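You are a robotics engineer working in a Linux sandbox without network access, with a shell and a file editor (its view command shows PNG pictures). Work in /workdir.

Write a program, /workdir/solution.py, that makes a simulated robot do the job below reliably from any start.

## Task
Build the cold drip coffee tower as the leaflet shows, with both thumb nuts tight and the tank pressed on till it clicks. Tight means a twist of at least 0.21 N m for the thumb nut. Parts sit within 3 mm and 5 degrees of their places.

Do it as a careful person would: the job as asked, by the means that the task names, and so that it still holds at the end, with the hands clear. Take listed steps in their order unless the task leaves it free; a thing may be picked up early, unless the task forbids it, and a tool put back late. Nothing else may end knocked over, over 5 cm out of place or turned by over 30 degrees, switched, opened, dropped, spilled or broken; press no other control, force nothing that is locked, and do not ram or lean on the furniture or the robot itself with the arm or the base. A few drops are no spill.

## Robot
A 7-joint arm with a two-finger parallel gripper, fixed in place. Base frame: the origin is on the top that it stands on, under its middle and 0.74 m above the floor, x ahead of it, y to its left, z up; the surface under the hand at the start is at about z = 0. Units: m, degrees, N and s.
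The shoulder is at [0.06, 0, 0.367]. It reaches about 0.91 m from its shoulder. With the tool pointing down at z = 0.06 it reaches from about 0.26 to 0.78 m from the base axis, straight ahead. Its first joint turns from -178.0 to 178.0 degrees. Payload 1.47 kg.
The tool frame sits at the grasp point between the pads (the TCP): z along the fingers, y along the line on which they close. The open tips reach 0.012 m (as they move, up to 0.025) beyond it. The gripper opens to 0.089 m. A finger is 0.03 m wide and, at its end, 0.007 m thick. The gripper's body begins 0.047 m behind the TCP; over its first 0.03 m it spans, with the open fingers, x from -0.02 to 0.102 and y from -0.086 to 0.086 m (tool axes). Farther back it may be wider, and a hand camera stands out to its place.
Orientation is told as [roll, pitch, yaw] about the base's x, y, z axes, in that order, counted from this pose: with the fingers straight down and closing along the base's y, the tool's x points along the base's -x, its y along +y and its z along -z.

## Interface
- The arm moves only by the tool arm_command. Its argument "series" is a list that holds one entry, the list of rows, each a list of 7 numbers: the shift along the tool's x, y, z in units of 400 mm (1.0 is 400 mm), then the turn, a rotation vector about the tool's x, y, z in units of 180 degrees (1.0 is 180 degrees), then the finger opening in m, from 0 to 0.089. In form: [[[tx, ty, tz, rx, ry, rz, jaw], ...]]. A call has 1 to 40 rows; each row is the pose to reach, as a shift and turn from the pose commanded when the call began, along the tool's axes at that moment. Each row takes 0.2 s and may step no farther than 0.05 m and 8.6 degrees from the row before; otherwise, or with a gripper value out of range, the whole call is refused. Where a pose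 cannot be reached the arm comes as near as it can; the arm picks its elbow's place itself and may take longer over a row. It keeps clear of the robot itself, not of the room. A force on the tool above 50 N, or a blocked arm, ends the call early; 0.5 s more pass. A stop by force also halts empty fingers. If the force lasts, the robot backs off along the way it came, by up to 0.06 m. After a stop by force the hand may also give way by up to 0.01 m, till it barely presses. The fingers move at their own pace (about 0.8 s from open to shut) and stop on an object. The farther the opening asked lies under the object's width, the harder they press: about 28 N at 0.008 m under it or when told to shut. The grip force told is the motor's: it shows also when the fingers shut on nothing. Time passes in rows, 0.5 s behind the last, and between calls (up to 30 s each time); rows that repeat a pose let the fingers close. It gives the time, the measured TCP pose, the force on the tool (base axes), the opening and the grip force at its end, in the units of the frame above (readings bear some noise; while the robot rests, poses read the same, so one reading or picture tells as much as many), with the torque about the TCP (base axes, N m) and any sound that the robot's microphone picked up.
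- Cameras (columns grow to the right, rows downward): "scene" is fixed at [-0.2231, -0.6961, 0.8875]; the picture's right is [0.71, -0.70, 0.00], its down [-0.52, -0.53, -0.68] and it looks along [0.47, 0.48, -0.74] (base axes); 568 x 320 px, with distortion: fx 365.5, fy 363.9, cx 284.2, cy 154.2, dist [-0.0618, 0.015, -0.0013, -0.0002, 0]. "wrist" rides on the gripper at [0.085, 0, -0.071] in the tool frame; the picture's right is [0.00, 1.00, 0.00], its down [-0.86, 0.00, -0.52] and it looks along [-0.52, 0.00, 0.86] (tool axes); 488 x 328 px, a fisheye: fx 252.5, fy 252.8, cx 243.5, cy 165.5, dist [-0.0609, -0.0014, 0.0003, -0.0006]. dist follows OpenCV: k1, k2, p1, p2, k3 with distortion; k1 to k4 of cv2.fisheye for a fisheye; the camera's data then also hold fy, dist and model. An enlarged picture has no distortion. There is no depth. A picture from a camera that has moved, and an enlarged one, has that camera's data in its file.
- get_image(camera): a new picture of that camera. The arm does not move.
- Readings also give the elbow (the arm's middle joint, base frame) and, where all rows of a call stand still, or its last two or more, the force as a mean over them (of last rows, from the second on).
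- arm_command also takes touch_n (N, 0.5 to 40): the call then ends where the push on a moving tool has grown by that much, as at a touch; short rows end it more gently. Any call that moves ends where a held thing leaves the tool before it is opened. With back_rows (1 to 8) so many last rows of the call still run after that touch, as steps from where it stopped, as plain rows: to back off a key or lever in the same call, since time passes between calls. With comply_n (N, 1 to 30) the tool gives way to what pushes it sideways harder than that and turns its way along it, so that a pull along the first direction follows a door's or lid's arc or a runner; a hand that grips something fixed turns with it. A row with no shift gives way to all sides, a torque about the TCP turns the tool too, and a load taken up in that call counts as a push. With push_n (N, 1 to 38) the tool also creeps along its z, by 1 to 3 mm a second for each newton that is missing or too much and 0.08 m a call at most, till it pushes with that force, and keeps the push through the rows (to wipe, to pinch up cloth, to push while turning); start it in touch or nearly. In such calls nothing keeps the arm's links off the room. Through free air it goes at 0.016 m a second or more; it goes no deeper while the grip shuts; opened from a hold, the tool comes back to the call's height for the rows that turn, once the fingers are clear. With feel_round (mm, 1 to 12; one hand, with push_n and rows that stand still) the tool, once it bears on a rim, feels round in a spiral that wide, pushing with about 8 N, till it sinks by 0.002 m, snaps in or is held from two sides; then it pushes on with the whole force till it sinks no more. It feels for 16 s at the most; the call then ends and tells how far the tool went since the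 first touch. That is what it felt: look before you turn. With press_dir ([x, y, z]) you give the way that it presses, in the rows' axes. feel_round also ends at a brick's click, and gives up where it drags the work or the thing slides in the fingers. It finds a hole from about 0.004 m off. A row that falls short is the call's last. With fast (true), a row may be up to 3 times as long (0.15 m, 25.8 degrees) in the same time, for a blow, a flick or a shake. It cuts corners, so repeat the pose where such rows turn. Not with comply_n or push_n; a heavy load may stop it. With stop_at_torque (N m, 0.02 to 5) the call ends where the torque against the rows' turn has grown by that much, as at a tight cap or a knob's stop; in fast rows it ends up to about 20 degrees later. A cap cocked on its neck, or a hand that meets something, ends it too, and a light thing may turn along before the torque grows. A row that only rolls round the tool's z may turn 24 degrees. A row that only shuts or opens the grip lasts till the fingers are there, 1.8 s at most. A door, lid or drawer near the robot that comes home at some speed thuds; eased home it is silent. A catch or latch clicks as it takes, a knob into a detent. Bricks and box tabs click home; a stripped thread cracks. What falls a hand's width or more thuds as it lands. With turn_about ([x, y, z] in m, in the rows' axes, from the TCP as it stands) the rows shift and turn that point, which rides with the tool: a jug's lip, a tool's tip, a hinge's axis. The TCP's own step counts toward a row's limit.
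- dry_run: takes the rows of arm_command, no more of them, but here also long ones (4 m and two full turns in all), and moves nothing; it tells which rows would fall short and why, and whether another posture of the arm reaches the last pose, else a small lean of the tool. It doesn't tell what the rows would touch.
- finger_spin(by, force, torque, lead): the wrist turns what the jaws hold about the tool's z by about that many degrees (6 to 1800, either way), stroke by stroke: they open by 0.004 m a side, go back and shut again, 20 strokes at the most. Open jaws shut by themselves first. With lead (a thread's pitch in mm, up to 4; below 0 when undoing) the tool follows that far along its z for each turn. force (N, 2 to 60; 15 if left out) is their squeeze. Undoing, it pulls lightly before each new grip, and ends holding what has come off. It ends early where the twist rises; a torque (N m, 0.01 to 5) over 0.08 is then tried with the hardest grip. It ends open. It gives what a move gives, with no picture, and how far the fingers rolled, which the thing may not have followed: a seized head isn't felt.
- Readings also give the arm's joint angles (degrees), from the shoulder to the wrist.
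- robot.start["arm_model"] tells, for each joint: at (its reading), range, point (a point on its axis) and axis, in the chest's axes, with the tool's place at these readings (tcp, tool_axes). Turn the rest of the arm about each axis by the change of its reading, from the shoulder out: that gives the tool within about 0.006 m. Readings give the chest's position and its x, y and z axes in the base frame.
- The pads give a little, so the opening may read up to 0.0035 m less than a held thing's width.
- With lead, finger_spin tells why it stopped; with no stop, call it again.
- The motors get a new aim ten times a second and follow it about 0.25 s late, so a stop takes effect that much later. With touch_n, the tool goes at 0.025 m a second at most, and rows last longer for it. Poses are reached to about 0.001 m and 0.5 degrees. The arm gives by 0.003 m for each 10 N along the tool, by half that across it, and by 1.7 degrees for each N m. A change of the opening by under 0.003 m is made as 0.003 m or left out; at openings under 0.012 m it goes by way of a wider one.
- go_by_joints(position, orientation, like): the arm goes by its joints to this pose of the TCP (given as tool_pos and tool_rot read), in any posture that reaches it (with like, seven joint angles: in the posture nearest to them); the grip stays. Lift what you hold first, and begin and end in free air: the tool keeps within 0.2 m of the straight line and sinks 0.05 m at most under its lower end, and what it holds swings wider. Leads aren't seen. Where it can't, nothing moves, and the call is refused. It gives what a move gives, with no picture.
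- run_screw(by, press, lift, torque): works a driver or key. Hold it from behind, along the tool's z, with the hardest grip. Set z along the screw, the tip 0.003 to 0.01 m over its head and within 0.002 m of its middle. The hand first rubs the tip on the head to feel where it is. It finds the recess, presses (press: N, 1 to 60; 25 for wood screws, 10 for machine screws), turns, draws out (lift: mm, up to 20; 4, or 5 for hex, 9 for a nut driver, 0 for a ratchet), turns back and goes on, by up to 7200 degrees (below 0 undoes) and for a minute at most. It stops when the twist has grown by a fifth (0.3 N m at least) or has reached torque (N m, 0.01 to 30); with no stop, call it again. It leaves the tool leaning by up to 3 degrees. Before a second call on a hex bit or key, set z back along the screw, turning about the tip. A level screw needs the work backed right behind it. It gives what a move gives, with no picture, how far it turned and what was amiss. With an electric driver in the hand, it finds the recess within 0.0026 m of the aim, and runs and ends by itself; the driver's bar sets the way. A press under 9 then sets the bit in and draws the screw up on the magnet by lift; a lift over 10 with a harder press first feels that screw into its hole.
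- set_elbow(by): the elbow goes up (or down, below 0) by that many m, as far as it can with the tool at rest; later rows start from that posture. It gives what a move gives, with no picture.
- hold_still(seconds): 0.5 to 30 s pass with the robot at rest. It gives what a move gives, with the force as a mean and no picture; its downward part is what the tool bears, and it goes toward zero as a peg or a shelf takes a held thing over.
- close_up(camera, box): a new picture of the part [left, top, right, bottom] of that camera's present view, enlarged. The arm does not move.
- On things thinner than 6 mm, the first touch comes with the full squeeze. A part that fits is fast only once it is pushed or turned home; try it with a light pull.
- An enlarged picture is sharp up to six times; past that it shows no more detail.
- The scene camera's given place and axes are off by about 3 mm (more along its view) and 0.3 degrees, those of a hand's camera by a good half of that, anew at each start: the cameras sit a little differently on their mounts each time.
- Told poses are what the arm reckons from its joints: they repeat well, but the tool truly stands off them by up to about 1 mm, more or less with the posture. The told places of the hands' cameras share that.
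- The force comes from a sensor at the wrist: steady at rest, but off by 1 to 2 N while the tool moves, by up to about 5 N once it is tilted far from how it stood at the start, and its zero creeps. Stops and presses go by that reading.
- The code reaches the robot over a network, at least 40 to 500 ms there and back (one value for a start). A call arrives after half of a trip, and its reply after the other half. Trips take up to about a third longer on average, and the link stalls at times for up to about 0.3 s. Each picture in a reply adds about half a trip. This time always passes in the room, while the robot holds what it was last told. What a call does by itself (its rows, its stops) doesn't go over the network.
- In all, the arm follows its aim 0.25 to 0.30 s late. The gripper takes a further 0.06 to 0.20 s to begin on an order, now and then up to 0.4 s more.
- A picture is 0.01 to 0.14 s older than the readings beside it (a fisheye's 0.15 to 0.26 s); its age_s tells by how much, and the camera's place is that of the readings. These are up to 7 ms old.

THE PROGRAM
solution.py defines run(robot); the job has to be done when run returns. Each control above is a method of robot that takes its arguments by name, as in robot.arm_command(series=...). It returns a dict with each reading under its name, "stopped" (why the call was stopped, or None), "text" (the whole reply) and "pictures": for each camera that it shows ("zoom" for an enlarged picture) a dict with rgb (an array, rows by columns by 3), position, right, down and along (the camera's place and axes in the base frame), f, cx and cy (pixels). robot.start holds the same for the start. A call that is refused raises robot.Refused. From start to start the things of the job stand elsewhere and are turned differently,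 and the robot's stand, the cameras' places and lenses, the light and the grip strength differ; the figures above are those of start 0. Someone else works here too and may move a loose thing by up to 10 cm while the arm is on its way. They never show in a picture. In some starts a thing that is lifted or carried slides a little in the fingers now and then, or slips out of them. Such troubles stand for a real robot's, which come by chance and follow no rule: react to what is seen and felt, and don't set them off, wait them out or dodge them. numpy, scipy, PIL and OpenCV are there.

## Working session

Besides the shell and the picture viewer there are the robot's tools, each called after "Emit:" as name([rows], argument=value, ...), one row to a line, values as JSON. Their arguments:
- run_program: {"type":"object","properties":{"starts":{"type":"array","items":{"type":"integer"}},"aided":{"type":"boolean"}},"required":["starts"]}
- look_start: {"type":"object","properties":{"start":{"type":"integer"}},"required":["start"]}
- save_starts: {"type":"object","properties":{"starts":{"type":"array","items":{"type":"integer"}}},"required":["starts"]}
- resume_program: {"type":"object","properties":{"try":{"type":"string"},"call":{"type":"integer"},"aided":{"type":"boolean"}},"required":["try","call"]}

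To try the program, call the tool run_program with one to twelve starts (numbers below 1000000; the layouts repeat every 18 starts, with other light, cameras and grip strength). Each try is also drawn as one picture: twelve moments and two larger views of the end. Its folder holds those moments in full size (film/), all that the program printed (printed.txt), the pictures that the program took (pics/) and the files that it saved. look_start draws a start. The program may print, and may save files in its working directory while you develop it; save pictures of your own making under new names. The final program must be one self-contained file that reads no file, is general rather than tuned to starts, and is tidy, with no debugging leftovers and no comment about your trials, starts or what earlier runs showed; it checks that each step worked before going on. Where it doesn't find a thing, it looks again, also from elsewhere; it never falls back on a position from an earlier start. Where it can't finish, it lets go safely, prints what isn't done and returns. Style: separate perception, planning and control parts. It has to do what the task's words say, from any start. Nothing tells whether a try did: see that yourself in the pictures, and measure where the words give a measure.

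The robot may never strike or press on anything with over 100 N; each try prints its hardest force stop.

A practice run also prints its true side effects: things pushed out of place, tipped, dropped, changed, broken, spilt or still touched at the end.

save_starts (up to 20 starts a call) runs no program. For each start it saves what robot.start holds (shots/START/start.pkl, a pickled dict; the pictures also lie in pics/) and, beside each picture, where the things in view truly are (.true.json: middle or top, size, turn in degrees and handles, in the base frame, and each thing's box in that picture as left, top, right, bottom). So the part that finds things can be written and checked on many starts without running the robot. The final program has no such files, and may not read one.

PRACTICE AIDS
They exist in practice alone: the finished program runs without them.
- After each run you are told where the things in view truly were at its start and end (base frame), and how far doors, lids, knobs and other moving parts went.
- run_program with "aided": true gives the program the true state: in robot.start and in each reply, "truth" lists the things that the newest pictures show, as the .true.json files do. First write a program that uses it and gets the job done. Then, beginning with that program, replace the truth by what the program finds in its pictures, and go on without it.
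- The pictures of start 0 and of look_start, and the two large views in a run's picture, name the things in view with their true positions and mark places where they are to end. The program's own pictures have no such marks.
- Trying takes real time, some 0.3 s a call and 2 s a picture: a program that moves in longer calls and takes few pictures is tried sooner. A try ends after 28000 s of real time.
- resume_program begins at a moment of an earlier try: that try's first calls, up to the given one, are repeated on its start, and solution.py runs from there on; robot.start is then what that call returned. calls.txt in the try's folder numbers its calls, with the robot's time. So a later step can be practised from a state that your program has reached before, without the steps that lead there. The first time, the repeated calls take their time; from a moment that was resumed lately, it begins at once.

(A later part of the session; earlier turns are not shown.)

View /workdir/dev/v.png

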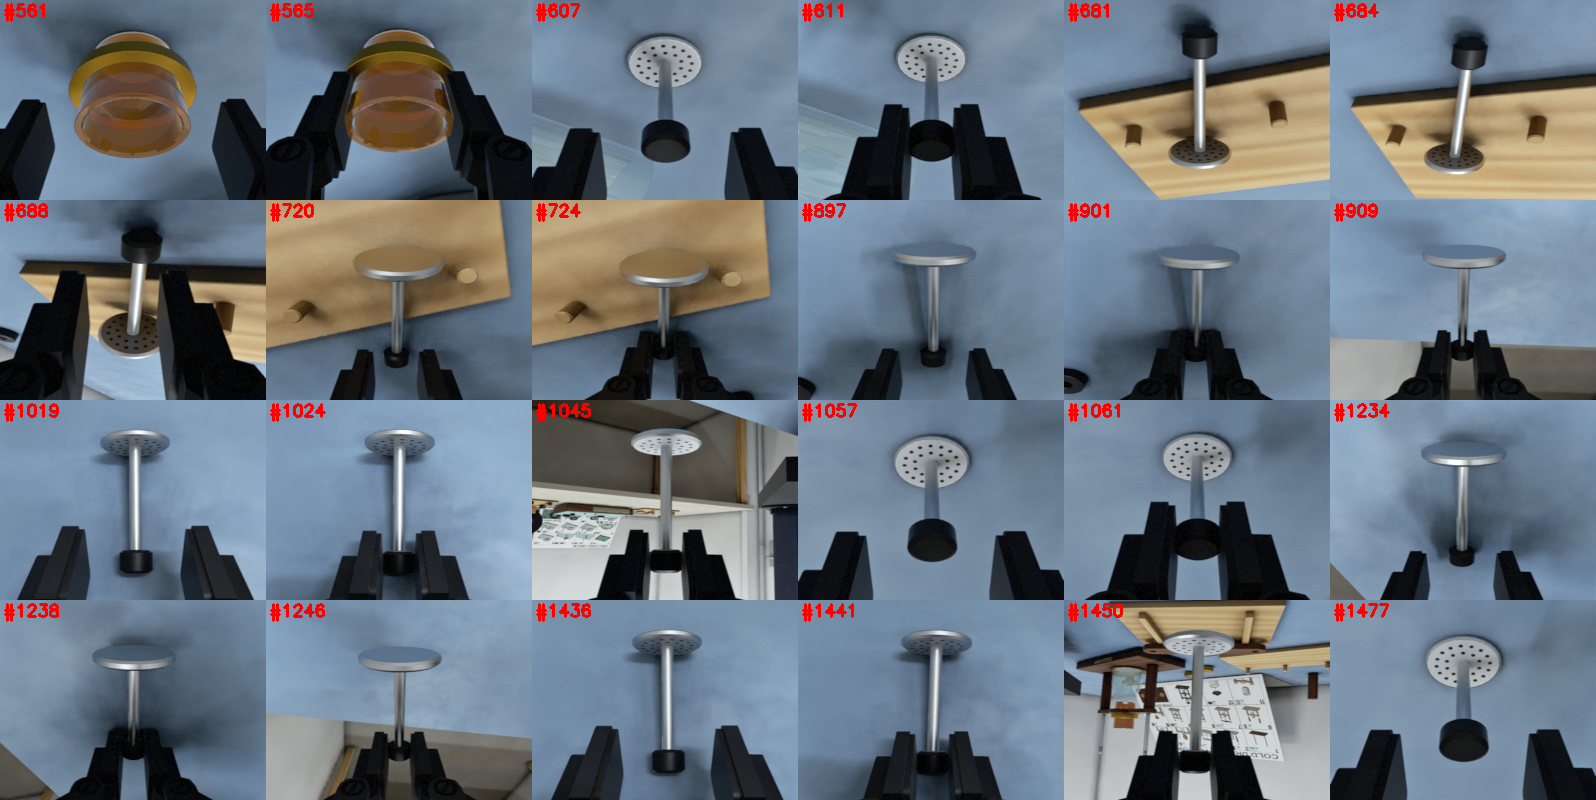

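View /workdir/runs/038_start196/film.png

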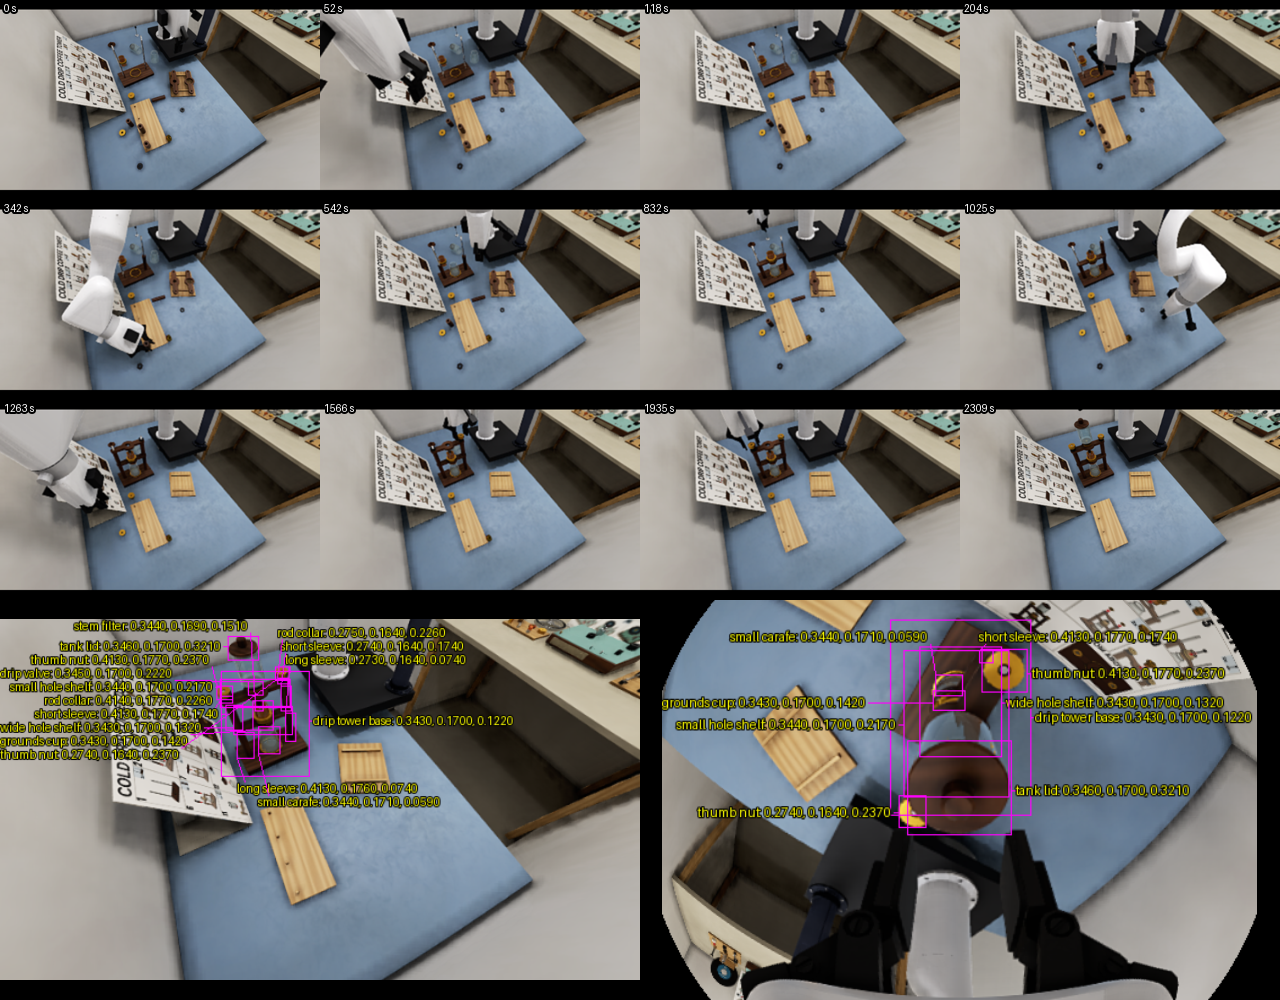

